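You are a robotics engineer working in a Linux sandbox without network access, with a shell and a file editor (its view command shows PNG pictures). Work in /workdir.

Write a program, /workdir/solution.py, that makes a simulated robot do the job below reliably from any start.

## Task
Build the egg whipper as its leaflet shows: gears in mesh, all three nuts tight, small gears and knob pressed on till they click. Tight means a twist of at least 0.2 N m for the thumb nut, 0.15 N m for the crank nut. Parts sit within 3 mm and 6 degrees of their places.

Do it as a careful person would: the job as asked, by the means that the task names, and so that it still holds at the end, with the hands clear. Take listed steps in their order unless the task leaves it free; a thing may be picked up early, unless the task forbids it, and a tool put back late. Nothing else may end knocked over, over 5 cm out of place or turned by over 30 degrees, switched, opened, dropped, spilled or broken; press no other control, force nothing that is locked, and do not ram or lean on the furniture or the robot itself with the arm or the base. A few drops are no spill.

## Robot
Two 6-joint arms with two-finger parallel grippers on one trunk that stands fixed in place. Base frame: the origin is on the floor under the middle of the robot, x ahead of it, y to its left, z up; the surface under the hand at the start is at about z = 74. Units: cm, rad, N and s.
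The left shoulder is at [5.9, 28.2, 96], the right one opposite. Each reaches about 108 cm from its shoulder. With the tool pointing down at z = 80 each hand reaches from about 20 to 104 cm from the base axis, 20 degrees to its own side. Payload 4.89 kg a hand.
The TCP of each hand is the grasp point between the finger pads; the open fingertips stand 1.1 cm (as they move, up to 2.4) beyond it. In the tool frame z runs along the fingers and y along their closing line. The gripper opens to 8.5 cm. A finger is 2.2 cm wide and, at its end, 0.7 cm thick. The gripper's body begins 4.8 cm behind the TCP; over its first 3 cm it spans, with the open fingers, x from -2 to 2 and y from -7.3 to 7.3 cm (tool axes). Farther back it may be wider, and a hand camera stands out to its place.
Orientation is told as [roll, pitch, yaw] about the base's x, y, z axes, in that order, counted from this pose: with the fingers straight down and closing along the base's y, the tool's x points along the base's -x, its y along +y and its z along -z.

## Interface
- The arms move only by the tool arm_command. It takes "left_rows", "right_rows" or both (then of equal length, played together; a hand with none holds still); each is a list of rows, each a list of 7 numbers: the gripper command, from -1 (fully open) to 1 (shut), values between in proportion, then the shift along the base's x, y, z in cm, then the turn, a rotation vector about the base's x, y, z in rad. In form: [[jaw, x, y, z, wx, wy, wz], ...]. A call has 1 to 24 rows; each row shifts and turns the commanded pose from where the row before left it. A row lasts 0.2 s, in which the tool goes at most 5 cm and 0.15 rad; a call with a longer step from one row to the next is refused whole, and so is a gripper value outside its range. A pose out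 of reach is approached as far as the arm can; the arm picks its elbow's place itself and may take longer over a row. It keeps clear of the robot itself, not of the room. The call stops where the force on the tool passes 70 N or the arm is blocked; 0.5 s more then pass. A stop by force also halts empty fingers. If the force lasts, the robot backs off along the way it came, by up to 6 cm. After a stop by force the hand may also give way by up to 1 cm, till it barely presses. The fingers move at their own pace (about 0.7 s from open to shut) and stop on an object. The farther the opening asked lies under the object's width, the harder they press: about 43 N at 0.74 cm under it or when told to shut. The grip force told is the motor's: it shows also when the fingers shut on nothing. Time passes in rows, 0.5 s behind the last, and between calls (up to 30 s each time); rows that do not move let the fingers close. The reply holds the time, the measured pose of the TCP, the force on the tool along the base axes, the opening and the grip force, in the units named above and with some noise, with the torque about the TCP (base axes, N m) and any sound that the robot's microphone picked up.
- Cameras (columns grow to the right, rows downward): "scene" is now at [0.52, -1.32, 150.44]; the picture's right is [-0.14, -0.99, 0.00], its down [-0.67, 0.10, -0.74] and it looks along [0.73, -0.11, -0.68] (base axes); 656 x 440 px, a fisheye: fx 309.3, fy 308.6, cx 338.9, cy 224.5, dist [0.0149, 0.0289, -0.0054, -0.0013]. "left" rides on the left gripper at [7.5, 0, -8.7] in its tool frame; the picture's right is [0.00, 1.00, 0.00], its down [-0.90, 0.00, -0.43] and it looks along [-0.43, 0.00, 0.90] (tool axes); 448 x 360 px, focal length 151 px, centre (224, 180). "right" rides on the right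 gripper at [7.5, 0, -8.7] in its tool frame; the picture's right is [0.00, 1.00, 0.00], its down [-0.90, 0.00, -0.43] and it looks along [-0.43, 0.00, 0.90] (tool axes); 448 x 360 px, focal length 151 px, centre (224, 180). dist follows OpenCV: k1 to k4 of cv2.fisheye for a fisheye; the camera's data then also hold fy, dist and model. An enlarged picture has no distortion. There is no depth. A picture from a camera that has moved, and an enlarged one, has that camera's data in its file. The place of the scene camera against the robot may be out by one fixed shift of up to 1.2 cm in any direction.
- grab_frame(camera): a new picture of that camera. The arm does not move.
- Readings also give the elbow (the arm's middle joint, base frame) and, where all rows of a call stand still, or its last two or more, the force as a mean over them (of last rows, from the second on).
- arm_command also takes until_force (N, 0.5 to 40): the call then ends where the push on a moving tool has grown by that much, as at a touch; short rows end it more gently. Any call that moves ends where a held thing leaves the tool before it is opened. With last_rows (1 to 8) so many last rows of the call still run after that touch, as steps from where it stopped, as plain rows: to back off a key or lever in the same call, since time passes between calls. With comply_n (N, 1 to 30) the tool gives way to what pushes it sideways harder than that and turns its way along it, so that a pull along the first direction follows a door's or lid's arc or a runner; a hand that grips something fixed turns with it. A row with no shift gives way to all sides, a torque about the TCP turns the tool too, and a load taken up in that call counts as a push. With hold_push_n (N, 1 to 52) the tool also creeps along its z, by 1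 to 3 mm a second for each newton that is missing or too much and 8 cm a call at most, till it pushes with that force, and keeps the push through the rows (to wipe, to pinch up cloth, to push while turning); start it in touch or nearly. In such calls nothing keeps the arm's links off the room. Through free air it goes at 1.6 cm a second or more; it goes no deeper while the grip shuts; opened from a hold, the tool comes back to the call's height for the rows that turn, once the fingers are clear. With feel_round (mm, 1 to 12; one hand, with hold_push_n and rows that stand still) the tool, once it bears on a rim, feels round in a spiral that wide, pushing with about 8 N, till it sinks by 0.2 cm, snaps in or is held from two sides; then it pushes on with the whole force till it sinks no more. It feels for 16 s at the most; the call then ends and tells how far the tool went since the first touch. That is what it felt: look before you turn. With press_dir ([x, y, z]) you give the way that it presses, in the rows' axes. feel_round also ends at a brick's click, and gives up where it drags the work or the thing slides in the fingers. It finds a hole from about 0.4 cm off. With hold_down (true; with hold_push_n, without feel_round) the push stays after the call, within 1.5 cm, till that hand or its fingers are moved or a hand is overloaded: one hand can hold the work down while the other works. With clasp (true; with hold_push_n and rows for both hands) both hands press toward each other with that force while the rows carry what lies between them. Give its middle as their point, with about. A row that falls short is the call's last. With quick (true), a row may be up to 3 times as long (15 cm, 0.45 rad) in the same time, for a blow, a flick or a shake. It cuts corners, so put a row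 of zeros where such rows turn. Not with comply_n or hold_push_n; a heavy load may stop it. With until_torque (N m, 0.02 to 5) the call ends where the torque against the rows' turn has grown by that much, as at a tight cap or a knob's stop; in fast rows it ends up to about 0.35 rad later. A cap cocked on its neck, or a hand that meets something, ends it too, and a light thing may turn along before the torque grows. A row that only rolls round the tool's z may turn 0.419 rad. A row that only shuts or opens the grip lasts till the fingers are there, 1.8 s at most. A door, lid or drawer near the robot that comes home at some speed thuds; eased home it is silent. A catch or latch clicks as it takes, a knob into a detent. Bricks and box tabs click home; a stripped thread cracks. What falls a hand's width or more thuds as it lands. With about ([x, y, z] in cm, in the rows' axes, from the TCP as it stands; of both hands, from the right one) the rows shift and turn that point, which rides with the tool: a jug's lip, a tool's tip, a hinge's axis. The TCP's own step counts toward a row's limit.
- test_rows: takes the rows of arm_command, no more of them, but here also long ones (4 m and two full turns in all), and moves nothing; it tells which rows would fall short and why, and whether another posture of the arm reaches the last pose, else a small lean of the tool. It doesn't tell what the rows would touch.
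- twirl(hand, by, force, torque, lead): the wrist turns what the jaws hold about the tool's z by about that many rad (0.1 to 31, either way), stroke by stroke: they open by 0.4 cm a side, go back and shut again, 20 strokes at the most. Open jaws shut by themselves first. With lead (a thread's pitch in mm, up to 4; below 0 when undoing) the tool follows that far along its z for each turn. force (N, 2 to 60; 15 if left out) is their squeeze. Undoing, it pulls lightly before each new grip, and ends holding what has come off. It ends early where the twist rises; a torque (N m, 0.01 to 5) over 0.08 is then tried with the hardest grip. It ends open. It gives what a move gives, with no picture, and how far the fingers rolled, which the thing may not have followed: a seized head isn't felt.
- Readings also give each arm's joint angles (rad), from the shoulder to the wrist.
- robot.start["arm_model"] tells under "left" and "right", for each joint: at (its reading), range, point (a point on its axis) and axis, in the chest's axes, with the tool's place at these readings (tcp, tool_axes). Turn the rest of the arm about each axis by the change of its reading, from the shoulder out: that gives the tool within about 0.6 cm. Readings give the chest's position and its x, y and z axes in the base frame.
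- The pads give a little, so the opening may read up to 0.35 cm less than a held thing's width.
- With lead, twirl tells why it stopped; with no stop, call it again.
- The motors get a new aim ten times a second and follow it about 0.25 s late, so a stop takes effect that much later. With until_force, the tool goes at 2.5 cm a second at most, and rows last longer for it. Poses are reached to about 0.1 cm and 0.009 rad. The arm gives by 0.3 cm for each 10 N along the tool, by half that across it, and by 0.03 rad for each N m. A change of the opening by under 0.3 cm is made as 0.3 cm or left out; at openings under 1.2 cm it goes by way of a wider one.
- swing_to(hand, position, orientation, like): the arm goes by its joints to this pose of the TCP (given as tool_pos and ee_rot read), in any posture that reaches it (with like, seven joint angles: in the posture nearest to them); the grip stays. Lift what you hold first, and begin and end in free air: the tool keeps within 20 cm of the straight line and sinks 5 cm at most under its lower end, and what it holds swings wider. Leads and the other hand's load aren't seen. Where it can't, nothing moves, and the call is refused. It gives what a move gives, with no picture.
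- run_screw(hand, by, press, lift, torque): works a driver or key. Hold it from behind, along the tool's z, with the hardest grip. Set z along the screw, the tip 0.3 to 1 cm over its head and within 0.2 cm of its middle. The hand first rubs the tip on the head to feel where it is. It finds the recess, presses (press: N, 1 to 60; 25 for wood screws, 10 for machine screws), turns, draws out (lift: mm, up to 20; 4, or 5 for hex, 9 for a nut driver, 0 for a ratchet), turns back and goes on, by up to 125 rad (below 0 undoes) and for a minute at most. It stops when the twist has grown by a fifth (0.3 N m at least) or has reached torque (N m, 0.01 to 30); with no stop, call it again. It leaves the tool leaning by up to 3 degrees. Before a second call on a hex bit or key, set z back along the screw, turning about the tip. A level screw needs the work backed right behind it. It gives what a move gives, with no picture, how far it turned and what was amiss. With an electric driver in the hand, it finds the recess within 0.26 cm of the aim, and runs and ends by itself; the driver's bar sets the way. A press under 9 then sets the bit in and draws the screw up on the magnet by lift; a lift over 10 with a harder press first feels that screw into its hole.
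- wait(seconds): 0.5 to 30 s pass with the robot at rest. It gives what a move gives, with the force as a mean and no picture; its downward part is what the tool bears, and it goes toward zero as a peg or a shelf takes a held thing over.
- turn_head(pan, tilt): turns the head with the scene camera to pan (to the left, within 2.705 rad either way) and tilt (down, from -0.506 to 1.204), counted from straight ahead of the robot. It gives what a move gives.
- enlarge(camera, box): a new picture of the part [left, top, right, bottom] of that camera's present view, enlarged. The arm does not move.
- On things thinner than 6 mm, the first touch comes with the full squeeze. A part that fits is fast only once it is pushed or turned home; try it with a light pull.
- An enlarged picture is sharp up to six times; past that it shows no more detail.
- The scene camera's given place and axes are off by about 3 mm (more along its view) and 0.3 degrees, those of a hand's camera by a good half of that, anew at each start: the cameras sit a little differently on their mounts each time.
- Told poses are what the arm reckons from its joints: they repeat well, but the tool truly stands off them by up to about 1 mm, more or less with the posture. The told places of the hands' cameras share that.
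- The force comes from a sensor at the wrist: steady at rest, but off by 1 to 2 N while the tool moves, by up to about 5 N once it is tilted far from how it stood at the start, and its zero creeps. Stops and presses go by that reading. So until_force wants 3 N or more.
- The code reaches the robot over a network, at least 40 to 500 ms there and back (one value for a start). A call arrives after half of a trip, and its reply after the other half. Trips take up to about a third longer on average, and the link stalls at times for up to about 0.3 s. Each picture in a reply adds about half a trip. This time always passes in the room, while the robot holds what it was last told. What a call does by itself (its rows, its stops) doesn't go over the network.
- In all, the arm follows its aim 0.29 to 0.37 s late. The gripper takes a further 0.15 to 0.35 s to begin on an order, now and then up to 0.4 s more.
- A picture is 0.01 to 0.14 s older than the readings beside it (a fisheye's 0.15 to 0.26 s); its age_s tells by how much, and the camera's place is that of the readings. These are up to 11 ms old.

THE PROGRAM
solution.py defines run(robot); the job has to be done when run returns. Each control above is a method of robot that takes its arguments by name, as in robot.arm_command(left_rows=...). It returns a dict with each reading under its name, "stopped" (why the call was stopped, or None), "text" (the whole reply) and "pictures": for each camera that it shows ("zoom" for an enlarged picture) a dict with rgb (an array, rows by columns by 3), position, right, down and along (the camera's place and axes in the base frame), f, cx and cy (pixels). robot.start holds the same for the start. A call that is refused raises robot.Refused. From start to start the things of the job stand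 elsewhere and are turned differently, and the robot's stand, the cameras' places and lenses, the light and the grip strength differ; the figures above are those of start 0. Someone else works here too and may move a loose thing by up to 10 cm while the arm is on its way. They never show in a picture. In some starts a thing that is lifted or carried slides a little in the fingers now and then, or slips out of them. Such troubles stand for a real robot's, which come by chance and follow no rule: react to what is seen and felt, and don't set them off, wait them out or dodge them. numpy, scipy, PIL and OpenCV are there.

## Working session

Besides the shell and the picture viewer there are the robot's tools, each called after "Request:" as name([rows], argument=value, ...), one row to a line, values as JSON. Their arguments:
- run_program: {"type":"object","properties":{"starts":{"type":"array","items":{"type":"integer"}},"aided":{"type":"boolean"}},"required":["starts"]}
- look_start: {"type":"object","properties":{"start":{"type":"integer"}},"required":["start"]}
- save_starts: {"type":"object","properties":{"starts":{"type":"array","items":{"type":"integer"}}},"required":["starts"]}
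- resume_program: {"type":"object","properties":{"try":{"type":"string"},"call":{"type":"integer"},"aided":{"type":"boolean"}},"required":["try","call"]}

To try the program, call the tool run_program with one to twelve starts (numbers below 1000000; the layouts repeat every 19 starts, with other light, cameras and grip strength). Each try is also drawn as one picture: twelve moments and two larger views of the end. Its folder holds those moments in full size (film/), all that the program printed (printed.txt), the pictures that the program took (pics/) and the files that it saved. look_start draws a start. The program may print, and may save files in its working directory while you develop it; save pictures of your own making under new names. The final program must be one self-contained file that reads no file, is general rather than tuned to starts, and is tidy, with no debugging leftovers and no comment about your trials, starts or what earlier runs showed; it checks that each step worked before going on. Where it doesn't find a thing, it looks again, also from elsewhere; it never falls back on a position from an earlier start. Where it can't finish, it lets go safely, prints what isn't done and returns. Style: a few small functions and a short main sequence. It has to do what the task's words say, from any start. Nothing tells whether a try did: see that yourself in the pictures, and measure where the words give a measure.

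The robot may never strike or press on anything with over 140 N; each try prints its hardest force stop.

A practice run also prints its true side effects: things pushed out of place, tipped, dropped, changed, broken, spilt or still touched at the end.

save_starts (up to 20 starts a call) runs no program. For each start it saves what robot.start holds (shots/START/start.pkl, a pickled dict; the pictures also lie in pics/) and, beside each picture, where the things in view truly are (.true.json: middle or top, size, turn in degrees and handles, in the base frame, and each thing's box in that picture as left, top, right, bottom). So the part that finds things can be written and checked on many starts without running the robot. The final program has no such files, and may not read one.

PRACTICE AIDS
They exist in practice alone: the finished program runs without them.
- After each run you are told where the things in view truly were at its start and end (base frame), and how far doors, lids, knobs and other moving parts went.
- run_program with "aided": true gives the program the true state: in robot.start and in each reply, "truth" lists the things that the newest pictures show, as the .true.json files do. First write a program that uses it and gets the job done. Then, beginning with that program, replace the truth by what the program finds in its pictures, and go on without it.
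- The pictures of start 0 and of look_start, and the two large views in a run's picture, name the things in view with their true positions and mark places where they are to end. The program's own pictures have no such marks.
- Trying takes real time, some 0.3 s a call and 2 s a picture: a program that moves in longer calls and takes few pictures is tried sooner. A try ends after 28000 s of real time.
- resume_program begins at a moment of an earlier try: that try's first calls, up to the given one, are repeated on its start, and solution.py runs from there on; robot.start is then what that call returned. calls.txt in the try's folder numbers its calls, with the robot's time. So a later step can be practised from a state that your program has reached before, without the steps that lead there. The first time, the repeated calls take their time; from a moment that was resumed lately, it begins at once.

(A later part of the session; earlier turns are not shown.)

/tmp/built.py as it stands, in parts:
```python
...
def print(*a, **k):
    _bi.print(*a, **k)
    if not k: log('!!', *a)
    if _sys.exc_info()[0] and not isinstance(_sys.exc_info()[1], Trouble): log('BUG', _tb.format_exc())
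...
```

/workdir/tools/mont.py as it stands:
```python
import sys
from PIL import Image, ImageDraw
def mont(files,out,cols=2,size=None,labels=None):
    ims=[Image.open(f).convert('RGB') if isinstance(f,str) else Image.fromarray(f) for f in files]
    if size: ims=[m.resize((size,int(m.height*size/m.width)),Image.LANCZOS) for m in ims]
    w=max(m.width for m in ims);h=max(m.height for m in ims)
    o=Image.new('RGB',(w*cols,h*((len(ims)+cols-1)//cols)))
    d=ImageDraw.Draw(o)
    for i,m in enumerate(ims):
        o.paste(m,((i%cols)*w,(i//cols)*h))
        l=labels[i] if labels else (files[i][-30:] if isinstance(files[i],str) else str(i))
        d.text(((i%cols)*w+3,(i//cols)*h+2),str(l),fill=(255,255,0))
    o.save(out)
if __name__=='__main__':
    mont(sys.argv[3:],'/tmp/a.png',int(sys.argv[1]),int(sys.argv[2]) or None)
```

```bash
cd /workdir; sed -n 79,170p runs/046_start156/log.txt | cut -c1-230; grep -n -A3 "^#17[3-9] " runs/046_start156/full.txt | cut -c1-400 | head -60
```

```text
DROP 0 beater at [50.675  3.951 92.791] call 111
!! Trouble: dropped on purpose.
  #113 r301 wait {'seconds': 0.5} z=92.88 F=[-0.1  0.7  0.7] M=[-0.08  0.    0.02] open=0.00  
  #114 r302 wait {'seconds': 0.5} z=92.88 F=[-0.2  0.7  0.8] M=[-0.09 -0.03  0.02] open=0.00  
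-- step 3 beater call 116
  INSPECT beater False [50.657  3.935 74.   ] tilt 0 TRUE [([48.7, 2.2, 84.9], 81)]
  v044 overview
  v045 fit beater n=1 sup=0.37 at [ 77.428 -19.352  75.203] d=[-0.222  0.968  0.   ] tilt=[0.996 0.013] dyaw=-0.031
  v046 fit beater n=1 sup=0.25 at [ 89.707 -18.694  75.206] d=[-0.204  0.5    0.003] tilt=[-0.958  0.273] dyaw=-0.290
  v047 fit beater n=1 sup=0.44 at [ 85.118 -12.827  75.199] d=[ 0.405  0.329 -0.004] tilt=[ 0.13  -0.988] dyaw=0.189
  v048 fit beater n=1 sup=0.14 at [ 87.268 -24.716  75.205] d=[0.516 0.489 0.005] tilt=[0.016 0.996] dyaw=-0.148
  v049 fit beater n=1 sup=0.32 at [ 83.814 -19.686  74.806] d=[ 0.255 -0.277  0.006] tilt=[ 0.001 -0.001] dyaw=0.000
  v050 fit beater n=1 sup=0.23 at [ 77.928 -19.592  75.204] d=[-0.6    0.743  0.   ] tilt=[0.978 0.19 ] dyaw=0.079
  v051 fit beater n=1 sup=0.31 at [ 90.079 -17.647  75.205] d=[-0.106 -0.431  0.001] tilt=[-0.996  0.019] dyaw=-0.211
  v052 fit beater n=1 sup=0.17 at [ 83.687 -18.32   74.805] d=[ 0.153 -0.098  0.005] tilt=[ 0. -0.] dyaw=-0.000
  v053 fit beater n=1 sup=0.34 at [ 78.662 -16.518  75.209] d=[0.299 0.663 0.005] tilt=[0.996 0.014] dyaw=0.046
  v054 fit beater n=1 sup=0.31 at [ 90.831 -15.912  75.219] d=[-0.315  0.432  0.01 ] tilt=[-0.955  0.283] dyaw=-0.302
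  v055 fit beater n=1 sup=0.32 at [ 78.644 -18.352  75.205] d=[0.166 0.467 0.002] tilt=[0.996 0.019] dyaw=-0.081
  v056 fit beater n=1 sup=0.31 at [ 90.985 -18.469  75.211] d=[-0.142 -0.353  0.006] tilt=[-0.996 -0.023] dyaw=0.005
  v057 fit beater n=1 sup=0.40 at [ 85.106 -13.652  75.207] d=[0.381 0.145 0.004] tilt=[-0.067 -0.994] dyaw=-0.013
  v058 fit beater n=1 sup=0.22 at [ 84.92  -26.222  75.209] d=[ 0.659 -0.113  0.001] tilt=[0.159 0.983] dyaw=-0.093
  v059 fit beater n=1 sup=0.38 at [ 84.794 -12.853  75.204] d=[ 0.364 -0.09   0.001] tilt=[ 0.118 -0.989] dyaw=0.114
  v060 fit beater n=1 sup=0.16 at [ 86.909 -24.812  75.21 ] d=[0.64  0.439 0.006] tilt=[0.088 0.992] dyaw=-0.207
  v061 fit beater n=1 sup=0.36 at [ 84.177 -13.733  75.202] d=[ 0.069 -0.098 -0.001] tilt=[ 0.028 -0.996] dyaw=0.007
  v062 fit beater n=1 sup=0.21 at [ 85.249 -26.261  75.208] d=[ 0.715 -0.048  0.006] tilt=[0.109 0.99 ] dyaw=-0.138
  v063 fit beater n=1 sup=0.16 at [ 83.402 -18.872  73.998] d=[-0.047 -0.078 -0.002] tilt=[-0. -0.] dyaw=-0.000
  v064 fit beater n=1 sup=0.23 at [ 84.277 -27.093  75.207] d=[ 1.038 -0.833  0.003] tilt=[0.189 0.978] dyaw=-0.033
  v065 fit beater n=1 sup=0.36 at [ 86.574 -14.639  75.206] d=[-0.071  0.196 -0.   ] tilt=[-0.093 -0.992] dyaw=0.097
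  v066 fit beater n=1 sup=0.19 at [ 84.995 -26.225  75.21 ] d=[0.397 0.181 0.007] tilt=[0.113 0.99 ] dyaw=-0.167
  v067 fit beater n=1 sup=0.46 at [ 86.466 -13.778  75.208] d=[ 0.05   0.044 -0.002] tilt=[-0.071 -0.994] dyaw=0.043
  v068 fit beater n=2 sup=0.32 at [ 86.451 -13.774  75.214] d=[-0.015  0.004  0.006] tilt=[-0.067 -0.994] dyaw=0.004
  v069 fit beater n=1 sup=0.47 at [ 86.452 -13.774  75.214] d=[ 0.002 -0.    -0.   ] tilt=[-0.068 -0.994] dyaw=-0.001
  v070 fit beater n=1 sup=0.35 at [ 86.443 -13.771  75.214] d=[-0.008  0.003  0.   ] tilt=[-0.067 -0.994] dyaw=0.001
  v071 fit beater n=2 sup=0.40 at [ 85.725 -13.62   75.605] d=[-0.741  0.158  0.397] tilt=[ 0.045 -0.929] dyaw=0.113
  v072 fit beater n=1 sup=0.38 at [ 85.714 -13.628  75.604] d=[-0.01  -0.008 -0.001] tilt=[ 0.045 -0.929] dyaw=-0.001
  v073 fit beater n=1 sup=0.58 at [ 85.726 -13.614  75.608] d=[0.002 0.006 0.002] tilt=[ 0.046 -0.929] dyaw=0.001
  v074 fit beater n=1 sup=0.16 at [ 99.057 -23.349  74.788] d=[-0.147  0.094 -0.012] tilt=[-0.001  0.   ] dyaw=0.000
  v075 fit beater n=1 sup=0.23 at [ 99.643 -23.11   73.99 ] d=[-0.229  0.186 -0.01 ] tilt=[-0.001  0.001] dyaw=0.000
  v076 fit beater n=1 sup=0.25 at [100.407 -22.483  74.776] d=[-0.146 -0.086 -0.024] tilt=[-0. -0.] dyaw=-0.000
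  v077 fit beater n=1 sup=0.29 at [100.095 -21.73   74.012] d=[0.049 0.124 0.012] tilt=[0. 0.] dyaw=0.000
  v078 fit beater n=1 sup=0.23 at [ 96.988 -26.099  75.195] d=[-0.224 -0.823 -0.008] tilt=[0.728 0.68 ] dyaw=-0.043
  v079 fit beater n=1 sup=0.34 at [105.361 -17.288  75.188] d=[-0.748  0.285 -0.007] tilt=[-0.506 -0.858] dyaw=0.287
  v080 fit beater n=1 sup=0.25 at [ 99.603 -21.933  74.804] d=[-0.078  0.196  0.004] tilt=[-0.  0.] dyaw=0.000
  v081 fit beater n=1 sup=0.22 at [100.694 -22.16   73.969] d=[-0.253 -0.036 -0.031] tilt=[-0.001 -0.   ] dyaw=-0.000
  v082 fit beater n=1 sup=0.20 at [100.246 -28.118  75.199] d=[ 0.22  -0.937 -0.004] tilt=[0.207 0.975] dyaw=0.050
  v083 fit beater n=1 sup=0.32 at [103.714 -16.412  75.208] d=[ 0.879 -0.508  0.009] tilt=[-0.278 -0.956] dyaw=-0.074
  INSPECT beater False [ 87.337 -26.604  75.203] tilt 85 TRUE [([54.2, 1.7, 81.6], 0)]
  v084 fit beater n=1 sup=0.21 at [99.367 23.938 73.998] d=[ 0.005  0.116 -0.002] tilt=[-0.  0.] dyaw=-0.000
  v085 fit beater n=1 sup=0.19 at [99.244 23.556 74.787] d=[-0.179 -0.134 -0.013] tilt=[-0.001 -0.   ] dyaw=0.000
  v086 fit beater n=1 sup=0.22 at [101.606  22.589  74.816] d=[0.149 0.006 0.016] tilt=[ 0. -0.] dyaw=0.000
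  v087 fit beater n=1 sup=0.27 at [102.107  22.454  74.019] d=[0.206 0.074 0.019] tilt=[0.001 0.   ] dyaw=0.000
  v088 fit beater n=1 sup=0.24 at [107.938  17.903  75.199] d=[-0.477 -0.122 -0.004] tilt=[-0.848  0.523] dyaw=-0.124
  v089 fit beater n=1 sup=0.21 at [96.839 24.367 75.196] d=[-0.473 -0.089 -0.003] tilt=[ 0.973 -0.215] dyaw=0.335
  v090 fit beater n=1 sup=0.24 at [100.704  21.824  74.812] d=[-0.002 -0.208  0.012] tilt=[ 0.    -0.001] dyaw=0.000
  v091 fit beater n=1 sup=0.23 at [100.887  21.635  73.993] d=[-0.116 -0.105 -0.007] tilt=[-0. -0.] dyaw=-0.000
  v092 fit beater n=1 sup=0.16 at [100.862  23.663  74.005] d=[0.09  0.095 0.005] tilt=[0. 0.] dyaw=0.000
  #176 r595 arm_c {} z=95.11 F=[ 0.1 -1.2  0.6] M=[0.11 0.04 0.06] open=4.99 stopped in row 3 (left hand): the force on the tool passed its limit at 70 N (the readings are from after the stop); the commanded pose is now the measur
!! Trouble: the left arm stopped: stopped in row 3 (left hand): the force on the tool passed its limit at 70 N (the readings are from after the stop); the commanded pose is now the measured one.
  #177 r596 wait {'seconds': 0.5} z=112.01 F=[-0.2  0.   0.3] M=[ 0.   -0.02  0.02] open=4.99  [('stops so far', '1, the hardest at 70 N')]
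  #178 r596 wait {'seconds': 0.5} z=112.01 F=[ 0.1 -0.2  0.3] M=[0.04 0.   0.01] open=4.99  [('stops so far', '1, the hardest at 70 N')]
-- step 3 beater call 178
  #179 r598 arm_c {} z=92.79 F=[-3.7 -1.7 -0.7] M=[ 0.18 -0.37  0.06] open=4.99 stopped in row 2 (left hand): the force on the tool passed its limit at 70 N (the readings are from after the stop); the commanded pose is now the mea
!! Trouble: the left arm stopped: stopped in row 2 (left hand): the force on the tool passed its limit at 70 N (the readings are from after the stop); the commanded pose is now the measured one.
  #180 r599 wait {'seconds': 0.5} z=112.02 F=[0.8 0.5 0. ] M=[-0.07  0.11  0.01] open=4.99  [('stops so far', '2, the hardest at 70 N')]
  #181 r600 wait {'seconds': 0.5} z=112.02 F=[ 0.7  0.5 -0.2] M=[-0.08  0.1   0.01] open=4.99  [('stops so far', '2, the hardest at 70 N')]
-- step 3 beater call 181
  #182 r602 arm_c {} z=91.23 F=[-7.1 -0.9 -4.6] M=[ 0.05 -0.56  0.13] open=4.99 stopped in row 1 (left hand): the force on the tool passed its limit at 70 N (the readings are from after the stop); the commanded pose is now the mea
!! Trouble: the left arm stopped: stopped in row 1 (left hand): the force on the tool passed its limit at 70 N (the readings are from after the stop); the commanded pose is now the measured one.
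  #183 r602 wait {'seconds': 0.5} z=112.02 F=[ 0.6  0.5 -0.4] M=[-0.08  0.09  0.  ] open=4.99  [('stops so far', '3, the hardest at 70 N')]
  #184 r603 wait {'seconds': 0.5} z=112.02 F=[ 0.4  0.4 -0.2] M=[-0.06  0.07  0.  ] open=4.99  [('stops so far', '3, the hardest at 70 N')]
-- step 3 beater call 184
  #185 r604 arm_c {} z=90.38 F=[-0.5 -1.  -1.2] M=[ 0.08 -0.05  0.06] open=4.99 stopped in row 1 (left hand): the force on the tool passed its limit at 70 N (the readings are from after the stop); the commanded pose is now the mea
!! Trouble: the left arm stopped: stopped in row 1 (left hand): the force on the tool passed its limit at 70 N (the readings are from after the stop); the commanded pose is now the measured one.
  #186 r605 wait {'seconds': 0.5} z=112.02 F=[-0.4 -0.3  0.2] M=[ 0.04 -0.06  0.  ] open=4.99  [('stops so far', '4, the hardest at 70 N')]
  #187 r606 wait {'seconds': 0.5} z=112.02 F=[-0.6 -0.2  0.4] M=[ 0.02 -0.09  0.  ] open=4.99  [('stops so far', '4, the hardest at 70 N')]
-- step 3 beater call 187
  #188 r607 arm_c {} z=89.95 F=[-7.5 -0.6  1. ] M=[ 0.1  -0.85  0.14] open=4.99  [('stops so far', '4, the hardest at 70 N')]
  #190 r610 arm_c {} z=93.26 F=[-5.6 -0.4  2.7] M=[ 0.09 -0.64  0.16] open=4.99 stopped in row 2 (left hand): the force on the tool passed its limit at 73 N (the readings are from after the stop); the commanded pose is now the mea
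!! Trouble: the left arm stopped: stopped in row 2 (left hand): the force on the tool passed its limit at 73 N (the readings are from after the stop); the commanded pose is now the measured one.
  #191 r611 wait {'seconds': 0.5} z=112.02 F=[ 0.9  0.6 -0.6] M=[-0.08  0.12  0.  ] open=4.99  [('stops so far', '5, the hardest at 73 N')]
  #192 r612 wait {'seconds': 0.5} z=112.02 F=[ 0.7  0.4 -0.2] M=[-0.05  0.1   0.  ] open=4.99  [('stops so far', '5, the hardest at 73 N')]
-- step 3 beater call 192
  #193 r613 arm_c {} z=91.26 F=[-7.4 -0.4 -5.1] M=[ 0.   -0.62  0.17] open=4.99 stopped in row 1 (left hand): the force on the tool passed its limit at 70 N (the readings are from after the stop); the commanded pose is now the mea
!! Trouble: the left arm stopped: stopped in row 1 (left hand): the force on the tool passed its limit at 70 N (the readings are from after the stop); the commanded pose is now the measured one.
  #194 r614 wait {'seconds': 0.5} z=112.02 F=[-0.1 -0.1 -0.9] M=[ 0.03 -0.03  0.  ] open=4.99  [('stops so far', '6, the hardest at 73 N')]
  #195 r615 wait {'seconds': 0.5} z=112.02 F=[-0.3 -0.1 -0.8] M=[ 0.02 -0.04  0.  ] open=4.99  [('stops so far', '6, the hardest at 73 N')]
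-- step 3 beater call 195
  #196 r616 arm_c {} z=90.42 F=[-16.5  -1.6   1.8] M=[ 0.17 -1.77  0.23] open=4.99  [('stops so far', '6, the hardest at 73 N')]
  #198 r618 arm_c {} z=94.45 F=[0.9 1.4 9.9] M=[-0.06  0.52 -0.02] open=4.99 stopped in row 1 (left hand): the force on the tool passed its limit at 107 N (the readings are from after the stop); the commanded pose is now the measu
!! Trouble: the left arm stopped: stopped in row 1 (left hand): the force on the tool passed its limit at 107 N (the readings are from after the stop); the commanded pose is now the measured one.
  #199 r619 wait {'seconds': 0.5} z=112.07 F=[ 0.1  0.4 -0.3] M=[-0.05  0.01  0.  ] open=4.99  [('stops so far', '7, the hardest at 107 N')]
  #200 r620 wait {'seconds': 0.5} z=112.07 F=[0.2 0.6 0.2] M=[-0.08  0.02  0.  ] open=4.99  [('stops so far', '7, the hardest at 107 N')]
1813:#173 enlarge 4.23 times; it has an f, cx and cy of its own
1814:#174 enlarge 4.39 times; it has an f, cx and cy of its own
1815:#175 enlarge 4.34 times; it has an f, cx and cy of its own
1816:#176 arm_command time: 354.2
1817-left_tool_pos: [100.85, 30.07, 95.11]
1818-left_ee_rot: [0.021, -0.305, -0.071]
1819-left_contact_force: [0.1, -1.2, 0.6]
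--
1839:#177 wait time: 355.6
1840-left_tool_pos: [100.8, 30.09, 95.09]
1841-left_ee_rot: [0.019, -0.298, -0.072]
1842-left_contact_force: [0.5, -0.8, -0.2]
--
1862:#178 wait time: 356.9
1863-left_tool_pos: [100.8, 30.09, 95.1]
1864-left_ee_rot: [0.019, -0.298, -0.072]
1865-left_contact_force: [0.3, -0.7, -0.1]
--
1885:#179 arm_command time: 358.4
1886-left_tool_pos: [101.14, 30.14, 92.79]
1887-left_ee_rot: [0.026, -0.332, -0.068]
1888-left_contact_force: [-3.7, -1.7, -0.7]
```

```bash
cd /workdir; sed -n 111,200p runs/046_start158/log.txt | cut -c1-200
```

```text
-- step 3 beater call 137
  v068 overview
  v069 fit beater n=1 sup=0.37 at [ 72.651 -14.72   84.924] d=[ 0.01  -0.142  0.019] tilt=[-0.718  0.691] dyaw=0.128
  v070 fit beater n=1 sup=0.41 at [64.17  -5.997 84.953] d=[0.514 0.065 0.028] tilt=[ 0.68  -0.727] dyaw=-0.052
  v071 fit beater n=1 sup=0.48 at [ 71.983 -15.231  84.927] d=[ 0.526 -0.165  0.021] tilt=[-0.65   0.755] dyaw=0.197
  v072 fit beater n=1 sup=0.41 at [64.139 -6.071 84.917] d=[ 0.301 -0.302 -0.009] tilt=[ 0.728 -0.68 ] dyaw=0.109
  v073 fit beater n=2 sup=0.36 at [ 71.755 -15.384  84.87 ] d=[-0.228 -0.152 -0.056] tilt=[-0.62  0.78] dyaw=-0.039
  v074 fit beater n=1 sup=0.51 at [ 71.756 -15.379  84.878] d=[0.001 0.005 0.008] tilt=[-0.619  0.78 ] dyaw=-0.000
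  v075 fit beater n=1 sup=0.35 at [ 71.756 -15.385  84.86 ] d=[ 0.001 -0.001 -0.01 ] tilt=[-0.62  0.78] dyaw=0.001
  v076 fit beater n=2 sup=0.24 at [ 72.168 -15.208  84.925] d=[ 0.185  0.023 -0.002] tilt=[-0.652  0.758] dyaw=0.000
  v077 fit beater n=1 sup=0.47 at [ 72.175 -15.2    84.929] d=[0.007 0.008 0.004] tilt=[-0.651  0.759] dyaw=-0.001
  v078 fit beater n=1 sup=0.30 at [ 72.167 -15.205  84.93 ] d=[-0.001  0.003  0.005] tilt=[-0.652  0.758] dyaw=-0.000
  v079 fit beater n=1 sup=0.19 at [70.217 -7.485 83.713] d=[ 0.345 -0.085  0.012] tilt=[ 0.001 -0.   ] dyaw=-0.000
  v080 fit beater n=1 sup=0.16 at [69.138 -6.909 84.524] d=[0.133 0.037 0.023] tilt=[0. 0.] dyaw=-0.000
  v081 fit beater n=1 sup=0.26 at [79.837 -7.978 84.924] d=[0.662 0.485 0.019] tilt=[-0.694  0.715] dyaw=-0.262
  v082 fit beater n=1 sup=0.35 at [71.584  1.438 84.947] d=[0.445 0.46  0.023] tilt=[ 0.862 -0.499] dyaw=0.276
  v083 fit beater n=1 sup=0.21 at [71.713 -5.13  84.507] d=[ 0.041 -0.003  0.005] tilt=[-0.  0.] dyaw=-0.000
  v084 fit beater n=1 sup=0.17 at [71.852 -4.404 83.705] d=[-0.159  0.043  0.003] tilt=[-0.  0.] dyaw=-0.000
  v085 fit beater n=1 sup=0.26 at [80.533 -5.989 84.92 ] d=[0.774 0.174 0.015] tilt=[-0.941  0.326] dyaw=-0.114
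  v086 fit beater n=1 sup=0.20 at [68.864 -1.949 84.925] d=[ 0.129 -0.043  0.005] tilt=[ 0.938 -0.336] dyaw=-0.011
  v087 fit beater n=1 sup=0.26 at [78.896 -7.062 84.915] d=[0.088 0.404 0.01 ] tilt=[-0.868  0.488] dyaw=-0.109
  v088 fit beater n=1 sup=0.19 at [68.114 -0.331 84.932] d=[0.102 0.614 0.016] tilt=[ 0.929 -0.359] dyaw=0.143
  v089 fit beater n=1 sup=0.48 at [ 72.321 -14.955  84.896] d=[-0.25  -0.233 -0.009] tilt=[-0.669  0.738] dyaw=0.019
  v090 fit beater n=1 sup=0.40 at [64.27  -5.911 84.894] d=[ 0.339 -0.203 -0.002] tilt=[ 0.682 -0.727] dyaw=0.017
  v091 fit beater n=1 sup=0.38 at [ 74.417 -12.179  84.94 ] d=[-0.119 -0.657  0.035] tilt=[-0.927  0.364] dyaw=0.171
  v092 fit beater n=1 sup=0.38 at [63.932 -6.984 84.967] d=[1.136 0.633 0.027] tilt=[ 0.809 -0.581] dyaw=-0.248
  v093 fit beater n=2 sup=0.43 at [ 73.065 -14.834  84.912] d=[0.744 0.121 0.015] tilt=[-0.75   0.655] dyaw=0.116
  v094 fit beater n=1 sup=0.46 at [ 73.047 -14.812  84.911] d=[-0.018  0.021 -0.   ] tilt=[-0.75   0.655] dyaw=0.000
  v095 fit beater n=1 sup=0.42 at [ 73.066 -14.84   84.914] d=[ 0.002 -0.006  0.003] tilt=[-0.751  0.655] dyaw=0.001
  v096 fit beater n=2 sup=0.38 at [ 72.449 -14.831  84.74 ] d=[ 0.128  0.123 -0.156] tilt=[-0.718  0.686] dyaw=0.070
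  v097 fit beater n=1 sup=0.45 at [ 72.441 -14.83   84.743] d=[-0.007  0.001  0.003] tilt=[-0.717  0.686] dyaw=-0.000
  v098 fit beater n=1 sup=0.35 at [ 72.471 -14.82   84.787] d=[0.022 0.011 0.047] tilt=[-0.716  0.687] dyaw=-0.002
  v099 fit beater n=1 sup=0.19 at [70.143 -3.252 83.72 ] d=[-0.065  0.099  0.018] tilt=[-0.  0.] dyaw=-0.000
  v100 fit beater n=1 sup=0.25 at [75.634  6.329 84.909] d=[-0.32   0.498  0.003] tilt=[-0.032 -0.996] dyaw=0.360
  v101 fit beater n=1 sup=0.30 at [75.4   -6.449 84.906] d=[ 0.162 -0.3   -0.002] tilt=[0.384 0.919] dyaw=-0.364
  v102 fit beater n=1 sup=0.18 at [72.439 -1.377 84.54 ] d=[0.048 0.129 0.038] tilt=[0. 0.] dyaw=0.000
  v103 fit beater n=1 sup=0.22 at [73.017 -0.58  83.742] d=[0.039 0.117 0.04 ] tilt=[0. 0.] dyaw=-0.000
  v104 fit beater n=1 sup=0.27 at [80.919 -4.187 84.915] d=[ 1.008 -0.857  0.01 ] tilt=[-0.972  0.218] dyaw=0.176
  v105 fit beater n=1 sup=0.26 at [69.584 -1.727 84.93 ] d=[ 0.847 -0.274  0.015] tilt=[ 0.969 -0.23 ] dyaw=-0.012
  v106 fit beater n=1 sup=0.24 at [80.19  -2.98  84.907] d=[ 0.088 -0.643  0.002] tilt=[-0.953  0.29 ] dyaw=-0.042
  v107 fit beater n=1 sup=0.19 at [68.343  0.249 84.908] d=[ 0.096 -0.409  0.001] tilt=[ 0.907 -0.413] dyaw=-0.131
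Traceback (most recent call last):
  File "solution.py", line 1995, in run
    try: _run(_Robot(robot))
         ~~~~^^^^^^^^^^^^^^^
  File "solution.py", line 1897, in run
    while to_do and persist(bench, mount, to_do[0]):
                    ~~~~~~~^^^^^^^^^^^^^^^^^^^^^^^^
  File "solution.py", line 2045, in persist
    action(bench, *details)
    ~~~~~~^^^^^^^^^^^^^^^^^
  File "solution.py", line 1974, in mount
    _mount(b, step); tru(b, step.kind.name)
    ~~~~~~^^^^^^^^^
  File "solution.py", line 1861, in mount
    arm = fetch(bench, step.kind, step.seats(host), upright=bool(step.finish))
  File "solution.py", line 1561, in fetch
    thing, (viewer, view) = find(bench, kind, lambda thing: look_over(bench, thing, seats, upright))
                            ~~~~^^^^^^^^^^^^^^^^^^^^^^^^^^^^^^^^^^^^^^^^^^^^^^^^^^^^^^^^^^^^^^^^^^^^
  File "solution.py", line 1175, in find
    result = examine(thing)
  File "solution.py", line 1561, in <lambda>
    thing, (viewer, view) = find(bench, kind, lambda thing: look_over(bench, thing, seats, upright))
                                                            ~~~~~~~~~^^^^^^^^^^^^^^^^^^^^^^^^^^^^^^
  File "solution.py", line 1516, in look_over
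    view = inspect(bench, arm, thing, tool)
  File "solution.py", line 2021, in inspect
    v = _inspect(b, arm, thing, tool)
  File "solution.py", line 1324, in inspect
    found = identify(bench, arm, thing, tool, together)
  File "solution.py", line 1295, in identify
    options = options[:2] + guesses(bench, arm, thing, place.middle, 1.5)
                            ~~~~~~~^^^^^^^^^^^^^^^^^^^^^^^^^^^^^^^^^^^^^^
  File "solution.py", line 1245, in guesses
    for rank, (score, frame) in enumerate(candidates(wide, kind, area, 3, [rest])):
                                          ~~~~~~~~~~^^^^^^^^^^^^^^^^^^^^^^^^^^^^^
  File "solution.py", line 618, in candidates
    colours = colour_score(view, kind, frame, places)
  File "solution.py", line 549, in colour_score
    score = shown(colour, moved(frame, spots)).mean(-1)
            ~~~~~^^^^^^^^^^^^^^^^^^^^^^^^^^^^^
  File "solution.py", line 545, in shown
    return sample(view.likeness(colour), view.project((points + places[..., None, :]).astype("f4")))
  File "solution.py", line 502, in sample
    values = cv2.remap(image, padded, None, cv2.INTER_LINEAR)
cv2.error: OpenCV(4.12.0) /io/opencv/modules/imgproc/src/imgwarp.cpp:1703: error: (-215:Assertion failed) !_map1.empty() in function 'remap'


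BUG Traceback (most recent call last):
  File "solution.py", line 1995, in run
```

View /workdir/runs/046_start156/film.png

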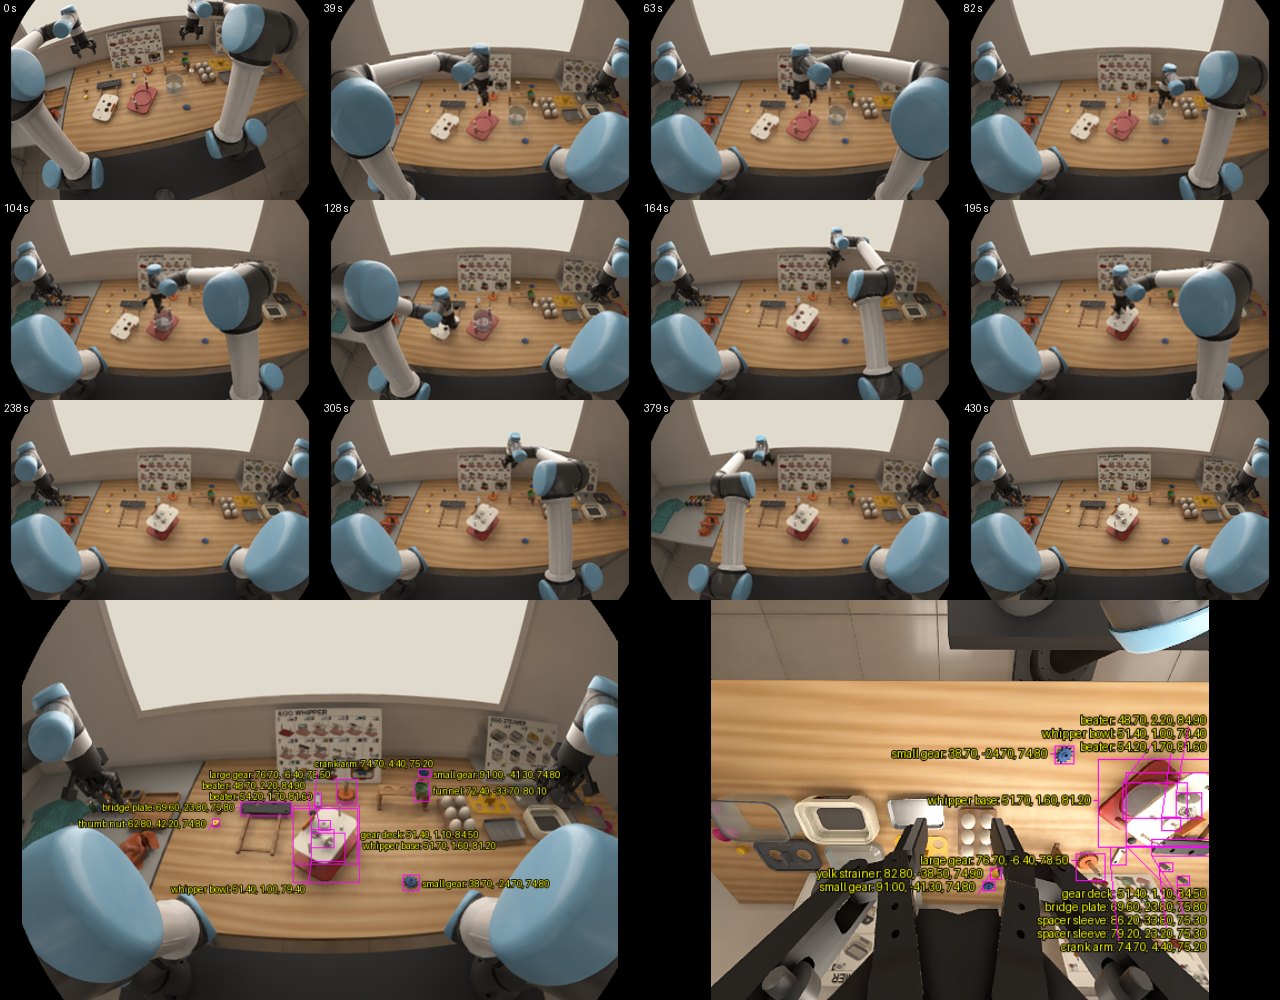

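```bash
cd /workdir; python3 - <<'E'
import pickle,glob,numpy as np
np.set_printoptions(precision=1,suppress=True)
rows={}
for f in sorted(glob.glob('runs/04[356]_start*/state_cal.pkl')+glob.glob('runs/03[58]_start*/state_cal.pkl')):
    s=int(f.split('start')[1].split('/')[0]); st=pickle.load(open(f,'rb'))
    lf=[p for n,p,m in st['things'] if n=='leaflet']
    rows.setdefault(s%19,[]).append((s,st['area'][1], lf[0][:2,3] if lf else None, np.degrees(np.arctan2(lf[0][1,0],lf[0][0,0])) if lf else None, st['head'][0,3]))
for k in sorted(rows):
    print(k, ' | '.join('%d far %.1f y %.0f leaf %s %.0f head %.1f'%(s,a[0],a[1],l,y if y is not None else -999,h) for s,a,l,y,h in rows[k]))
E
grep -A3 -E "^#(176|179|182|185|188|190|193|196|198|237|240) " runs/046_start156/full.txt | grep -E "tool_pos|ee_rot" | paste - -; ls runs/046_start156/pics | tail -50 | head -30
```

```text
0 114 far 103.5 y 56 leaf [83.9 -1.8] -3 head 0.6 | 133 far 102.0 y 54 leaf [83.7 -1.9] -4 head 1.6
1 115 far 129.5 y 56 leaf [90.2 -5. ] 0 head 0.8 | 134 far 109.0 y 54 leaf [89.8 -4.9] 0 head 0.4
2 116 far 114.0 y 54 leaf [93.7 -1.5] 3 head -0.0 | 135 far 115.5 y 54 leaf [93.7 -1.4] 2 head -1.2
3 117 far 104.5 y 64 leaf [83.6  2.4] -3 head -0.2 | 136 far 104.5 y 64 leaf [83.5  2.4] -2 head 0.1 | 155 far 103.0 y 65 leaf [82.3  2.3] -2 head 0.8
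4 118 far 103.5 y 59 leaf [83.9 -0.1] -0 head 0.1 | 137 far 105.5 y 60 leaf [85.   0.1] -0 head -0.8 | 156 far 106.0 y 59 leaf [84.8  0.1] 1 head -1.2
5 119 far 109.5 y 44 leaf [ 89.7 -14.7] -1 head -0.2 | 138 far 109.5 y 44 leaf [ 89.5 -14.3] -1 head -0.1 | 157 far 109.5 y 43 leaf [ 89.5 -14.8] -1 head -0.5
6 101 far 115.0 y 54 leaf [94.6 -3. ] -0 head -0.6 | 120 far 116.0 y 56 leaf [94.6 -2.6] -1 head -0.9 | 139 far 114.5 y 55 leaf [94.4 -2.8] -1 head -0.3 | 158 far 115.5 y 56 leaf [94.5 -2.8] -1 head -0.8
7 102 far 106.5 y 55 leaf [84.9 -5. ] -1 head -1.6 | 140 far 104.5 y 54 leaf [84.7 -5.2] 0 head -0.3 | 159 far 105.0 y 54 leaf [84.5 -5.1] -1 head -0.6
8 103 far 114.0 y 60 leaf [94.1 -2.9] 1 head 0.2 | 141 far 114.0 y 59 leaf [94.6 -2.8] 1 head 0.1 | 160 far 113.5 y 60 leaf [94.3 -2.8] -0 head 0.1
9 104 far 102.5 y 55 leaf [83.3 -8.2] 1 head 1.1 | 142 far 104.5 y 55 leaf [84.3 -8. ] 1 head -0.1 | 161 far 105.0 y 55 leaf [84.4 -8. ] 1 head -0.4
10 105 far 108.5 y 55 leaf [90. -5.] 0 head 0.7 | 143 far 109.5 y 54 leaf [89.8 -5. ] -1 head 0.2
11 106 far 105.0 y 56 leaf [84.9 -4.9] -0 head -0.7 | 144 far 103.5 y 56 leaf [84.4 -4.8] -1 head 0.3
12 107 far 103.5 y 49 leaf [83.3 -8.3] -0 head 0.6 | 145 far 104.0 y 50 leaf [83.2 -7.9] 0 head 0.1
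13 108 far 107.5 y 54 leaf [85.5 -4.8] -1 head 1.2 | 146 far 108.0 y 54 leaf [85.2 -4.7] -1 head 0.4
14 109 far 106.5 y 54 leaf [88.7 -5.4] -1 head 1.8 | 147 far 108.5 y 54 leaf [89.7 -5. ] -0 head 0.6
15 110 far 107.5 y 56 leaf [89.4 -4.8] 1 head 1.2 | 148 far 109.5 y 55 leaf [89.8 -5. ] 0 head -0.2
16 111 far 108.5 y 54 leaf [89.4 -4.9] -0 head 0.4 | 149 far 109.0 y 54 leaf [89.4 -5. ] 0 head 0.3
17 112 far 109.5 y 60 leaf [89.7  0.3] -0 head -0.2 | 131 far 109.0 y 59 leaf [88.8 -0.1] -1 head -0.4
18 113 far 104.0 y 48 leaf [ 84.3 -12.9] -1 head -0.2 | 132 far 106.0 y 52 leaf [ 84.8 -12.4] -2 head -0.7
left_tool_pos: [100.85, 30.07, 95.11]	left_ee_rot: [0.021, -0.305, -0.071]
left_tool_pos: [101.14, 30.14, 92.79]	left_ee_rot: [0.026, -0.332, -0.068]
left_tool_pos: [101.35, 30.25, 91.23]	left_ee_rot: [0.028, -0.353, -0.07]
left_tool_pos: [101.51, 30.27, 90.38]	left_ee_rot: [0.028, -0.337, -0.072]
left_tool_pos: [101.47, 30.38, 89.95]	left_ee_rot: [0.026, -0.318, -0.077]
left_tool_pos: [101.2, 30.07, 93.26]	left_ee_rot: [0.016, -0.339, -0.061]
left_tool_pos: [101.29, 30.09, 91.26]	left_ee_rot: [0.022, -0.345, -0.065]
left_tool_pos: [101.48, 30.29, 90.42]	left_ee_rot: [0.03, -0.333, -0.075]
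left_tool_pos: [101.53, 30.12, 94.45]	left_ee_rot: [0.021, -0.393, -0.054]
left_tool_pos: [101.5, 30.73, 95.51]	left_ee_rot: [0.021, -0.365, -0.061]
left_tool_pos: [101.38, 30.67, 93.67]	left_ee_rot: [0.021, -0.358, -0.057]
238_zoom.json
238_zoom.png
239_zoom.json
239_zoom.png
240_zoom.json
240_zoom.png
241_zoom.json
241_zoom.png
242_zoom.json
242_zoom.png
244_zoom.json
244_zoom.png
245_zoom.json
245_zoom.png
246_zoom.json
246_zoom.png
248_zoom.json
248_zoom.png
249_zoom.json
249_zoom.png
250_zoom.json
250_zoom.png
251_zoom.json
251_zoom.png
252_zoom.json
252_zoom.png
253_zoom.json
253_zoom.png
255_zoom.json
255_zoom.png
```

```bash
cd /workdir; cat tools/load.py; cat tools/vv.py; python3 tools/vv.py 046 156/44 156/84 156/88 156/92
```

```text
"""exec the src files into a namespace for offline tests"""
import glob,sys,pickle,json,time
sys.path.insert(0,'/workdir/tools')
from mont import mont
for _f in sorted(glob.glob('/workdir/src/[0-9]*.py')):
    exec(compile(open(_f).read(),_f,'exec'),globals())
np.set_printoptions(precision=3,suppress=True,linewidth=160)
def saved(s): return pickle.load(open(glob.glob(f'/workdir/runs/00[67]_start{19+s}/sv.pkl')[0],'rb'))
NAMES={'whipper base':'base','whipper bowl':'bowl','gear deck':'deck','bridge plate':'bridge','spacer sleeve':'sleeve','crank arm':'crank','yolk strainer':'strainer','crank knob':'knob'}
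def truth(s):
    T={}
    for f in glob.glob(f'/workdir/shots/{s}/pics/*.true.json'):
        for t in json.load(open(f))['things']: T[t['name'],tuple(t['centre'])]=dict(t,name=NAMES.get(t['name'],t['name']))
    return list(T.values())
def draw(v,E,im=None,z=1,col=(0,255,0)):
    if im is None: im=cv2.resize(v.rgb.clip(0,255).astype('u1'),None,fx=z,fy=z,interpolation=cv2.INTER_CUBIC)
    uv,n,ok=v.outline(E)
    for a in uv[ok]: cv2.circle(im,tuple(int(x) for x in ((a+.5)*z-.5)*16),16,col,-1,cv2.LINE_AA,4)
    return im
KINDS={k.name:k for k in SEARCH_ORDER+[STAND]}
def fitfile(run,n):
    vs,name,frame,spread,bodies,F=pickle.load(open(glob.glob(f'/workdir/runs/{run:03d}_*')[0]+f'/f{n:03d}.pkl','rb')); out=[]
    for rgb,eye,axes,focal,centre,tool,gr in vs:
        v=View.__new__(View); v.rgb=rgb.astype('f4'); v.eye,v.axes,v.focal,v.centre,v.tool,v.gripper=eye,axes,focal,centre,tool,gr; v.open=np.ones(rgb.shape[:2],'f4'); v.cache={}; out.append(v)
    return out,KINDS[name],frame,spread,bodies,F
def radial(v,F,z,r0,r1,a0=0,a1=2*pi,x=0,y=0,n=360,m=120):
    a=np.linspace(a0,a1,n); r=np.linspace(r0,r1,m)
    P=np.stack([x+r[:,None]*np.cos(a),y+r[:,None]*np.sin(a),z+0*r[:,None]*a],-1)
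    return sample(v.rgb,v.project(moved(F,P.reshape(-1,3))).reshape(m,n,2)).clip(0,255).astype('u1')
def refit(run,n,spread=None,search=None,z=1,axes=shift()):
    vs,k,fr,sp,b,F=fitfile(run,n); G,sup=refine(vs,k,fr,sp if spread is None else spread,b,search,axes)
    print(run,n,k.name,'sup %.2f'%sup,G[:3,3],'vs old',(G-F)[:3,3],G[:2,2])
    return draw(vs[-1],placed(G,visible(vs[-1],k.edges,G,b+[(k.blocks,G)])),z=z)
def ff(run,s,n):
    vs,name,frame,spread,bodies,F=pickle.load(open(f'/workdir/runs/{run:03d}_start{s}/f{n:03d}.pkl','rb'))[:6]; out=[]
    for rgb,eye,axes,focal,centre,tool,gr in vs:
        v=View.__new__(View); v.rgb=rgb.astype('f4'); v.eye,v.axes,v.focal,v.centre,v.tool,v.gripper=eye,axes,focal,centre,tool,gr; v.open=np.ones(rgb.shape[:2],'f4'); v.cache={}; out.append(v)
    return out,KINDS[name],frame,spread,bodies,F
def viewfile(f):
    v=View.__new__(View); rgb,v.eye,v.axes,v.focal,v.centre,v.tool,v.gripper=pickle.load(open(f,'rb')); v.rgb=rgb.astype('f4'); v.open=np.ones(rgb.shape[:2],'f4'); v.cache={}; return v
def sheet(ims,cols=4,size=(448,360)):
    ims=[cv2.resize(i,size) for i in ims]
    while len(ims)%cols: ims.append(0*ims[0])
    cv2.imwrite('/tmp/vv.png',np.vstack([np.hstack(ims[i:i+cols]) for i in range(0,len(ims),cols)])[...,::-1])
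def picview(path):
    j=json.load(open(path.replace('.png','.json'))); j['rgb']=cv2.imread(path)[...,::-1]
    return j
class R:
    start={s+k:v for s,p in(('left',[38,53,112]),('right',[38,-53,112])) for k,v in (('_tool_pos',p),('_ee_rot',[0,0,0]),('_opening',8.5),('_contact_force',[0,0,0]),('_moment',[0,0,0]))}
def bench_of(run,s,state='cal'):
    st=pickle.load(open(f'/workdir/runs/{run:03d}_start{s}/state_{state}.pkl','rb')); b=Bench(R); b.area=st['area']
    b.things=[Thing(KINDS[n],p,m) for n,p,m in st['things']]; return b
def told(p,r): return pose(p,Rotation.from_euler('xyz',r).as_rotvec())@DOWN
def overviews(run,s):
    """file lists of all the mosaics of a try"""
    F=[f for f in sorted(glob.glob(f'/workdir/runs/{run:03d}_start{s}/pics/*_zoom.json'),key=lambda f:int(f.split('/')[-1].split('_')[0])) if json.load(open(f))['position'][2]>140]
    return [F[i:i+6] for i in range(0,len(F),6)]
def overview_of(files):
    P=[picview(f.replace('.json','.png')) for f in files]
    for p in P: p.setdefault('f',p.get('fx'))
    return View(mosaic(P))
"""vv.py RUN start/n start/n ... -> /tmp/vv.png montage of overlay pics"""
import sys,cv2,glob,numpy as np
def path(a):
    s,n=a.split('/'); return f'/workdir/runs/{int(sys.argv[1]):03d}_start{s}/'+(f'v{int(n):03d}.jpg' if n.isdigit() else n+'.jpg')
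ims=[cv2.imread(path(a)) for a in sys.argv[2:]]
W,H=(336,270) if len(ims)>6 else (448,360)
def fit(im):
    s=min(W/im.shape[1],H/im.shape[0]); im=cv2.resize(im,None,fx=s,fy=s,interpolation=cv2.INTER_AREA); o=np.zeros((H,W,3),'u1'); o[:im.shape[0],:im.shape[1]]=im[:H,:W]; return o
ims=[fit(i) for i in ims]; c=min(4 if len(ims)>6 else 3,len(ims))
while len(ims)%c: ims.append(ims[0]*0)
cv2.imwrite('/tmp/vv.png',np.vstack([np.hstack(ims[i:i+c]) for i in range(0,len(ims),c)]))
```

```bash
cd /workdir; cat tools/slips.py; for r in 034 035 038 043 045; do grep -H -E "!! Trouble" runs/${r}_start*/log.txt | grep -v "cannot be found" | sed -E 's/runs\///; s/\/log.txt//; s/!! Trouble: //' | cut -c1-150; done | awk '{k=$0; sub(/^[^:]*:/,"",k); print}' | head -90
```

```text
import re,glob,sys
for f in sorted(sum((glob.glob(f'/workdir/runs/{int(r):03d}_*/full.txt') for r in sys.argv[1:]),[])):
    calls=re.split(r'^#(?=\d+ )',open(f).read(),flags=re.M)[1:]; log=open(f.replace('full','log')).read()
    ev=[int(m) for m in re.findall(r'#(\d+) .*left the tool',log)]
    print(f.split('/')[-2],'picks',log.count('  pick '),'not-in-fingers',len(re.findall('not in the fingers|has left the fingers',log)),'slips',ev)
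    for e in ev:
        i=[k for k,c in enumerate(calls) if c.startswith('%d '%e)][0]; side='left' if '(left hand)' in calls[i] else 'right'
        out=[]
        for c in calls[max(0,i-7):i+1]:
            m=re.search(r'time: ([\d.]+)',c)
            if m: out.append('t%s z%.0f o%s'%(m[1],eval(re.search(side+r'_tool_pos: (.*)',c)[1])[2],re.search(side+r'_opening: (.*)',c)[1]))
        print('    ',re.findall(r'pick \w+ ([a-z ]+)',log[:log.index('#%d '%e)])[-1],' | '.join(out))
034_start91:the right arm stopped: stopped in row 7 (right hand): the held thing left the tool; the commanded pose is now the measured one.
034_start91:the knob has ridden up in the fingers.
034_start91:the strainer has ridden up in the fingers.
034_start93:the bowl has moved.
034_start94:the right arm finds no clear way.
034_start94:the right arm finds no clear way.
034_start94:the right arm finds no clear way.
034_start94:the right arm finds no clear way.
034_start94:the right arm finds no clear way.
034_start94:the right arm finds no clear way.
034_start95:the right arm stopped: stopped in row 11 (right hand): the held thing left the tool; the commanded pose is now the measured one.
034_start95:the fingers met something beside the small gear.
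034_start95:the fingers met something beside the small gear.
034_start95:the right arm stopped: stopped in row 1 (right hand): the force on the tool passed its limit at 73 N (the readings are from after the stop
034_start95:the fingers met something beside the small gear.
034_start95:the right arm stopped: stopped in row 5 (right hand): the held thing left the tool; the commanded pose is now the measured one.
034_start97:the thumb nut has moved.
034_start97:the left arm stopped: stopped in row 6 (left hand): the held thing left the tool; the commanded pose is now the measured one.
034_start97:the thumb nut cannot be gripped where it lies.
034_start97:the thumb nut has moved.
034_start97:the fingers met something beside the thumb nut.
034_start97:the thumb nut cannot be gripped where it lies.
034_start97:the thumb nut has moved.
034_start97:the fingers met something beside the thumb nut.
034_start98:the right arm stopped: stopped in row 5 (right hand): the held thing left the tool; the commanded pose is now the measured one.
034_start98:the fingers met something beside the large gear.
034_start98:the fingers met something beside the large gear.
034_start98:the fingers met something beside the large gear.
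034_start98:the large gear has shifted in the fingers.
034_start98:the large gear has shifted in the fingers.
034_start99:the strainer has moved.
035_start101:the small gear has moved.
035_start105:the right arm stopped: stopped in row 12 (right hand): the held thing left the tool; the commanded pose is now the measured one.
035_start107:the right arm stopped: stopped in row 3 (right hand): the held thing left the tool; the commanded pose is now the measured one.
035_start108:the large gear has slid out of the grip.
035_start108:the knob has moved.
035_start108:the left arm stopped: stopped in row 1 (left hand): the force on the tool passed its limit at 81 N (the readings are from after the stop)
035_start108:the left arm stopped: stopped in row 1 (left hand): the force on the tool passed its limit at 106 N (the readings are from after the stop
035_start108:the left arm stopped: stopped in row 1 (left hand): the force on the tool passed its limit at 80 N (the readings are from after the stop)
035_start108:the left arm stopped: stopped in row 1 (left hand): the force on the tool passed its limit at 104 N (the readings are from after the stop
035_start108:the left arm stopped: stopped in row 1 (left hand): the force on the tool passed its limit at 102 N (the readings are from after the stop
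035_start108:the left arm stopped: stopped in row 1 (left hand): the force on the tool passed its limit at 103 N (the readings are from after the stop
035_start108:the left arm stopped: stopped in row 1 (left hand): the force on the tool passed its limit at 105 N (the readings are from after the stop
035_start108:the left arm stopped: stopped in row 1 (left hand): the force on the tool passed its limit at 80 N (the readings are from after the stop)
035_start108:the left arm stopped: stopped in row 1 (left hand): the force on the tool passed its limit at 81 N (the readings are from after the stop)
035_start110:the deck has moved.
038_start114:the right arm stopped: stopped in row 6 (right hand): the held thing left the tool; the commanded pose is now the measured one.
038_start114:the large gear cannot be gripped where it lies.
038_start114:the large gear cannot be gripped where it lies.
038_start114:the large gear cannot be gripped where it lies.
038_start114:the large gear cannot be gripped where it lies.
038_start114:the large gear cannot be gripped where it lies.
038_start114:the large gear cannot be gripped where it lies.
038_start114:the large gear cannot be gripped where it lies.
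038_start114:the large gear cannot be gripped where it lies.
038_start114:the large gear cannot be gripped where it lies.
038_start115:the left arm stopped: stopped in row 3 (left hand): the held thing left the tool; the commanded pose is now the measured one.
038_start115:the right arm stopped: stopped in row 5 (right hand): the held thing left the tool; the commanded pose is now the measured one.
038_start117:the right arm stopped: stopped in row 9 (right hand): the held thing left the tool; the commanded pose is now the measured one.
038_start117:the right arm stopped: stopped in row 24 (right hand): the held thing left the tool; the commanded pose is now the measured one.
038_start117:the right arm finds no clear way.
038_start117:the right arm finds no clear way.
038_start118:the small gear is not in the fingers.
043_start131:the sleeve has moved.
043_start132:the right arm stopped: stopped in row 5 (right hand): the held thing left the tool; the commanded pose is now the measured one.
043_start132:the left arm stopped: stopped in row 19 (left hand): the held thing left the tool; the commanded pose is now the measured one.
043_start134:the deck has moved.
043_start136:the knob cannot be gripped where it lies.
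043_start137:the right arm stopped: stopped in row 4 (right hand): the held thing left the tool; the commanded pose is now the measured one.
043_start138:the small gear has moved.
043_start139:the small gear has moved.
043_start140:the thumb nut has moved.
045_start142:the large gear is not in the fingers.
045_start142:the left arm stopped: stopped in row 5 (left hand): the held thing left the tool; the commanded pose is now the measured one.
045_start142:the left hand was stopped on its way down.
045_start143:the right arm stopped: stopped in row 8 (right hand): the held thing left the tool; the commanded pose is now the measured one.
045_start143:the left arm stopped: stopped in row 7 (left hand): the held thing left the tool; the commanded pose is now the measured one.
045_start143:the right arm stopped: stopped in row 5 (right hand): the held thing left the tool; the commanded pose is now the measured one.
045_start144:the small gear is not in the fingers.
045_start146:the crank has moved.
045_start146:the crank does not go in.
045_start147:the left arm stopped: stopped in row 18 (left hand): the held thing left the tool; the commanded pose is now the measured one.
045_start149:the small gear has moved.
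```

```bash
cd /workdir; python3 tools/vv.py 046 158/68 158/69 158/71 157/45 161/45 161/50; grep -E "v0(4[0-9]|5[0-9]) " runs/046_start161/log.txt | cut -c1-140 | head -30; grep -n overview runs/046_start157/log.txt | head -3
```

```text
  v040 fit beater n=2 sup=0.84 at [ 86.882 -42.667  73.974] d=[0.014 0.007 0.019] tilt=[-0.    -0.001] dyaw=0.000
  v041 fit beater n=1 sup=0.99 at [ 86.871 -42.67   73.957] d=[-0.011 -0.003 -0.017] tilt=[-0.    -0.001] dyaw=0.000
  v042 fit beater n=1 sup=0.83 at [ 86.891 -42.667  73.97 ] d=[ 0.009  0.    -0.004] tilt=[ 0.    -0.001] dyaw=0.000
  v043 fit beater n=2 sup=0.46 at [ 86.906 -42.711  74.729] d=[ 0.11  -0.053 -0.05 ] tilt=[-0. -0.] dyaw=0.000
  v044 fit beater n=1 sup=0.54 at [ 86.913 -42.717  74.73 ] d=[ 0.007 -0.007  0.   ] tilt=[-0. -0.] dyaw=0.000
  v045 fit beater n=1 sup=0.48 at [ 86.906 -42.71   74.722] d=[ 0.     0.001 -0.007] tilt=[-0.001 -0.   ] dyaw=-0.000
  v046 fit beater n=2 sup=0.81 at [ 86.88  -42.632  73.98 ] d=[0.012 0.042 0.024] tilt=[ 0.    -0.005] dyaw=0.003
  v047 fit beater n=1 sup=0.99 at [ 86.87  -42.636  73.962] d=[-0.01  -0.004 -0.018] tilt=[-0.    -0.005] dyaw=-0.000
  v048 fit beater n=1 sup=0.83 at [ 86.887 -42.632  73.977] d=[ 0.007 -0.    -0.003] tilt=[ 0.    -0.005] dyaw=0.000
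  v049 fit beater n=2 sup=0.82 at [ 86.858 -42.627  74.006] d=[ 0.062  0.031 -0.773] tilt=[ 0.001 -0.006] dyaw=0.005
  v050 fit beater n=1 sup=1.00 at [ 86.851 -42.627  73.987] d=[-0.007 -0.    -0.019] tilt=[ 0.001 -0.006] dyaw=-0.000
  v051 fit beater n=1 sup=0.81 at [ 86.867 -42.633  73.995] d=[ 0.009 -0.006 -0.011] tilt=[ 0.002 -0.006] dyaw=0.000
  v052 fit beater n=2 sup=0.99 at [ 86.876 -42.672  73.958] d=[-0.006 -0.005 -0.015] tilt=[ 0. -0.] dyaw=0.000
  v053 fit beater n=1 sup=0.90 at [ 86.848 -42.661  73.977] d=[-0.006 -0.026  0.004] tilt=[ 0.007 -0.004] dyaw=0.000
  v054 fit deck n=1 sup=0.99 at [60.153 -4.117 83.199] d=[-0.027  0.003 -0.006] tilt=[ 0. -0.] dyaw=0.003
  v055 fit deck n=1 sup=1.00 at [60.146 -4.132 83.198] d=[-0.007 -0.015 -0.002] tilt=[ 0. -0.] dyaw=-0.000
  v056 fit beater n=1 sup=0.90 at [65.777 -0.429 86.718] d=[-0.001 -0.     0.001] tilt=[ 0.002 -0.003] dyaw=-0.000
  v057 fit beater n=1 sup=0.91 at [58.324 -1.873 84.68 ] d=[-0.001 -0.001  0.001] tilt=[-0.002  0.003] dyaw=-0.000
  v058 fit beater n=1 sup=0.98 at [58.356 -1.877 77.19 ] d=[ 0.054  0.019 -0.058] tilt=[0.003 0.001] dyaw=0.000
  v059 overview
1:  v001 overview
100:  v056 overview
149:  v097 overview
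```

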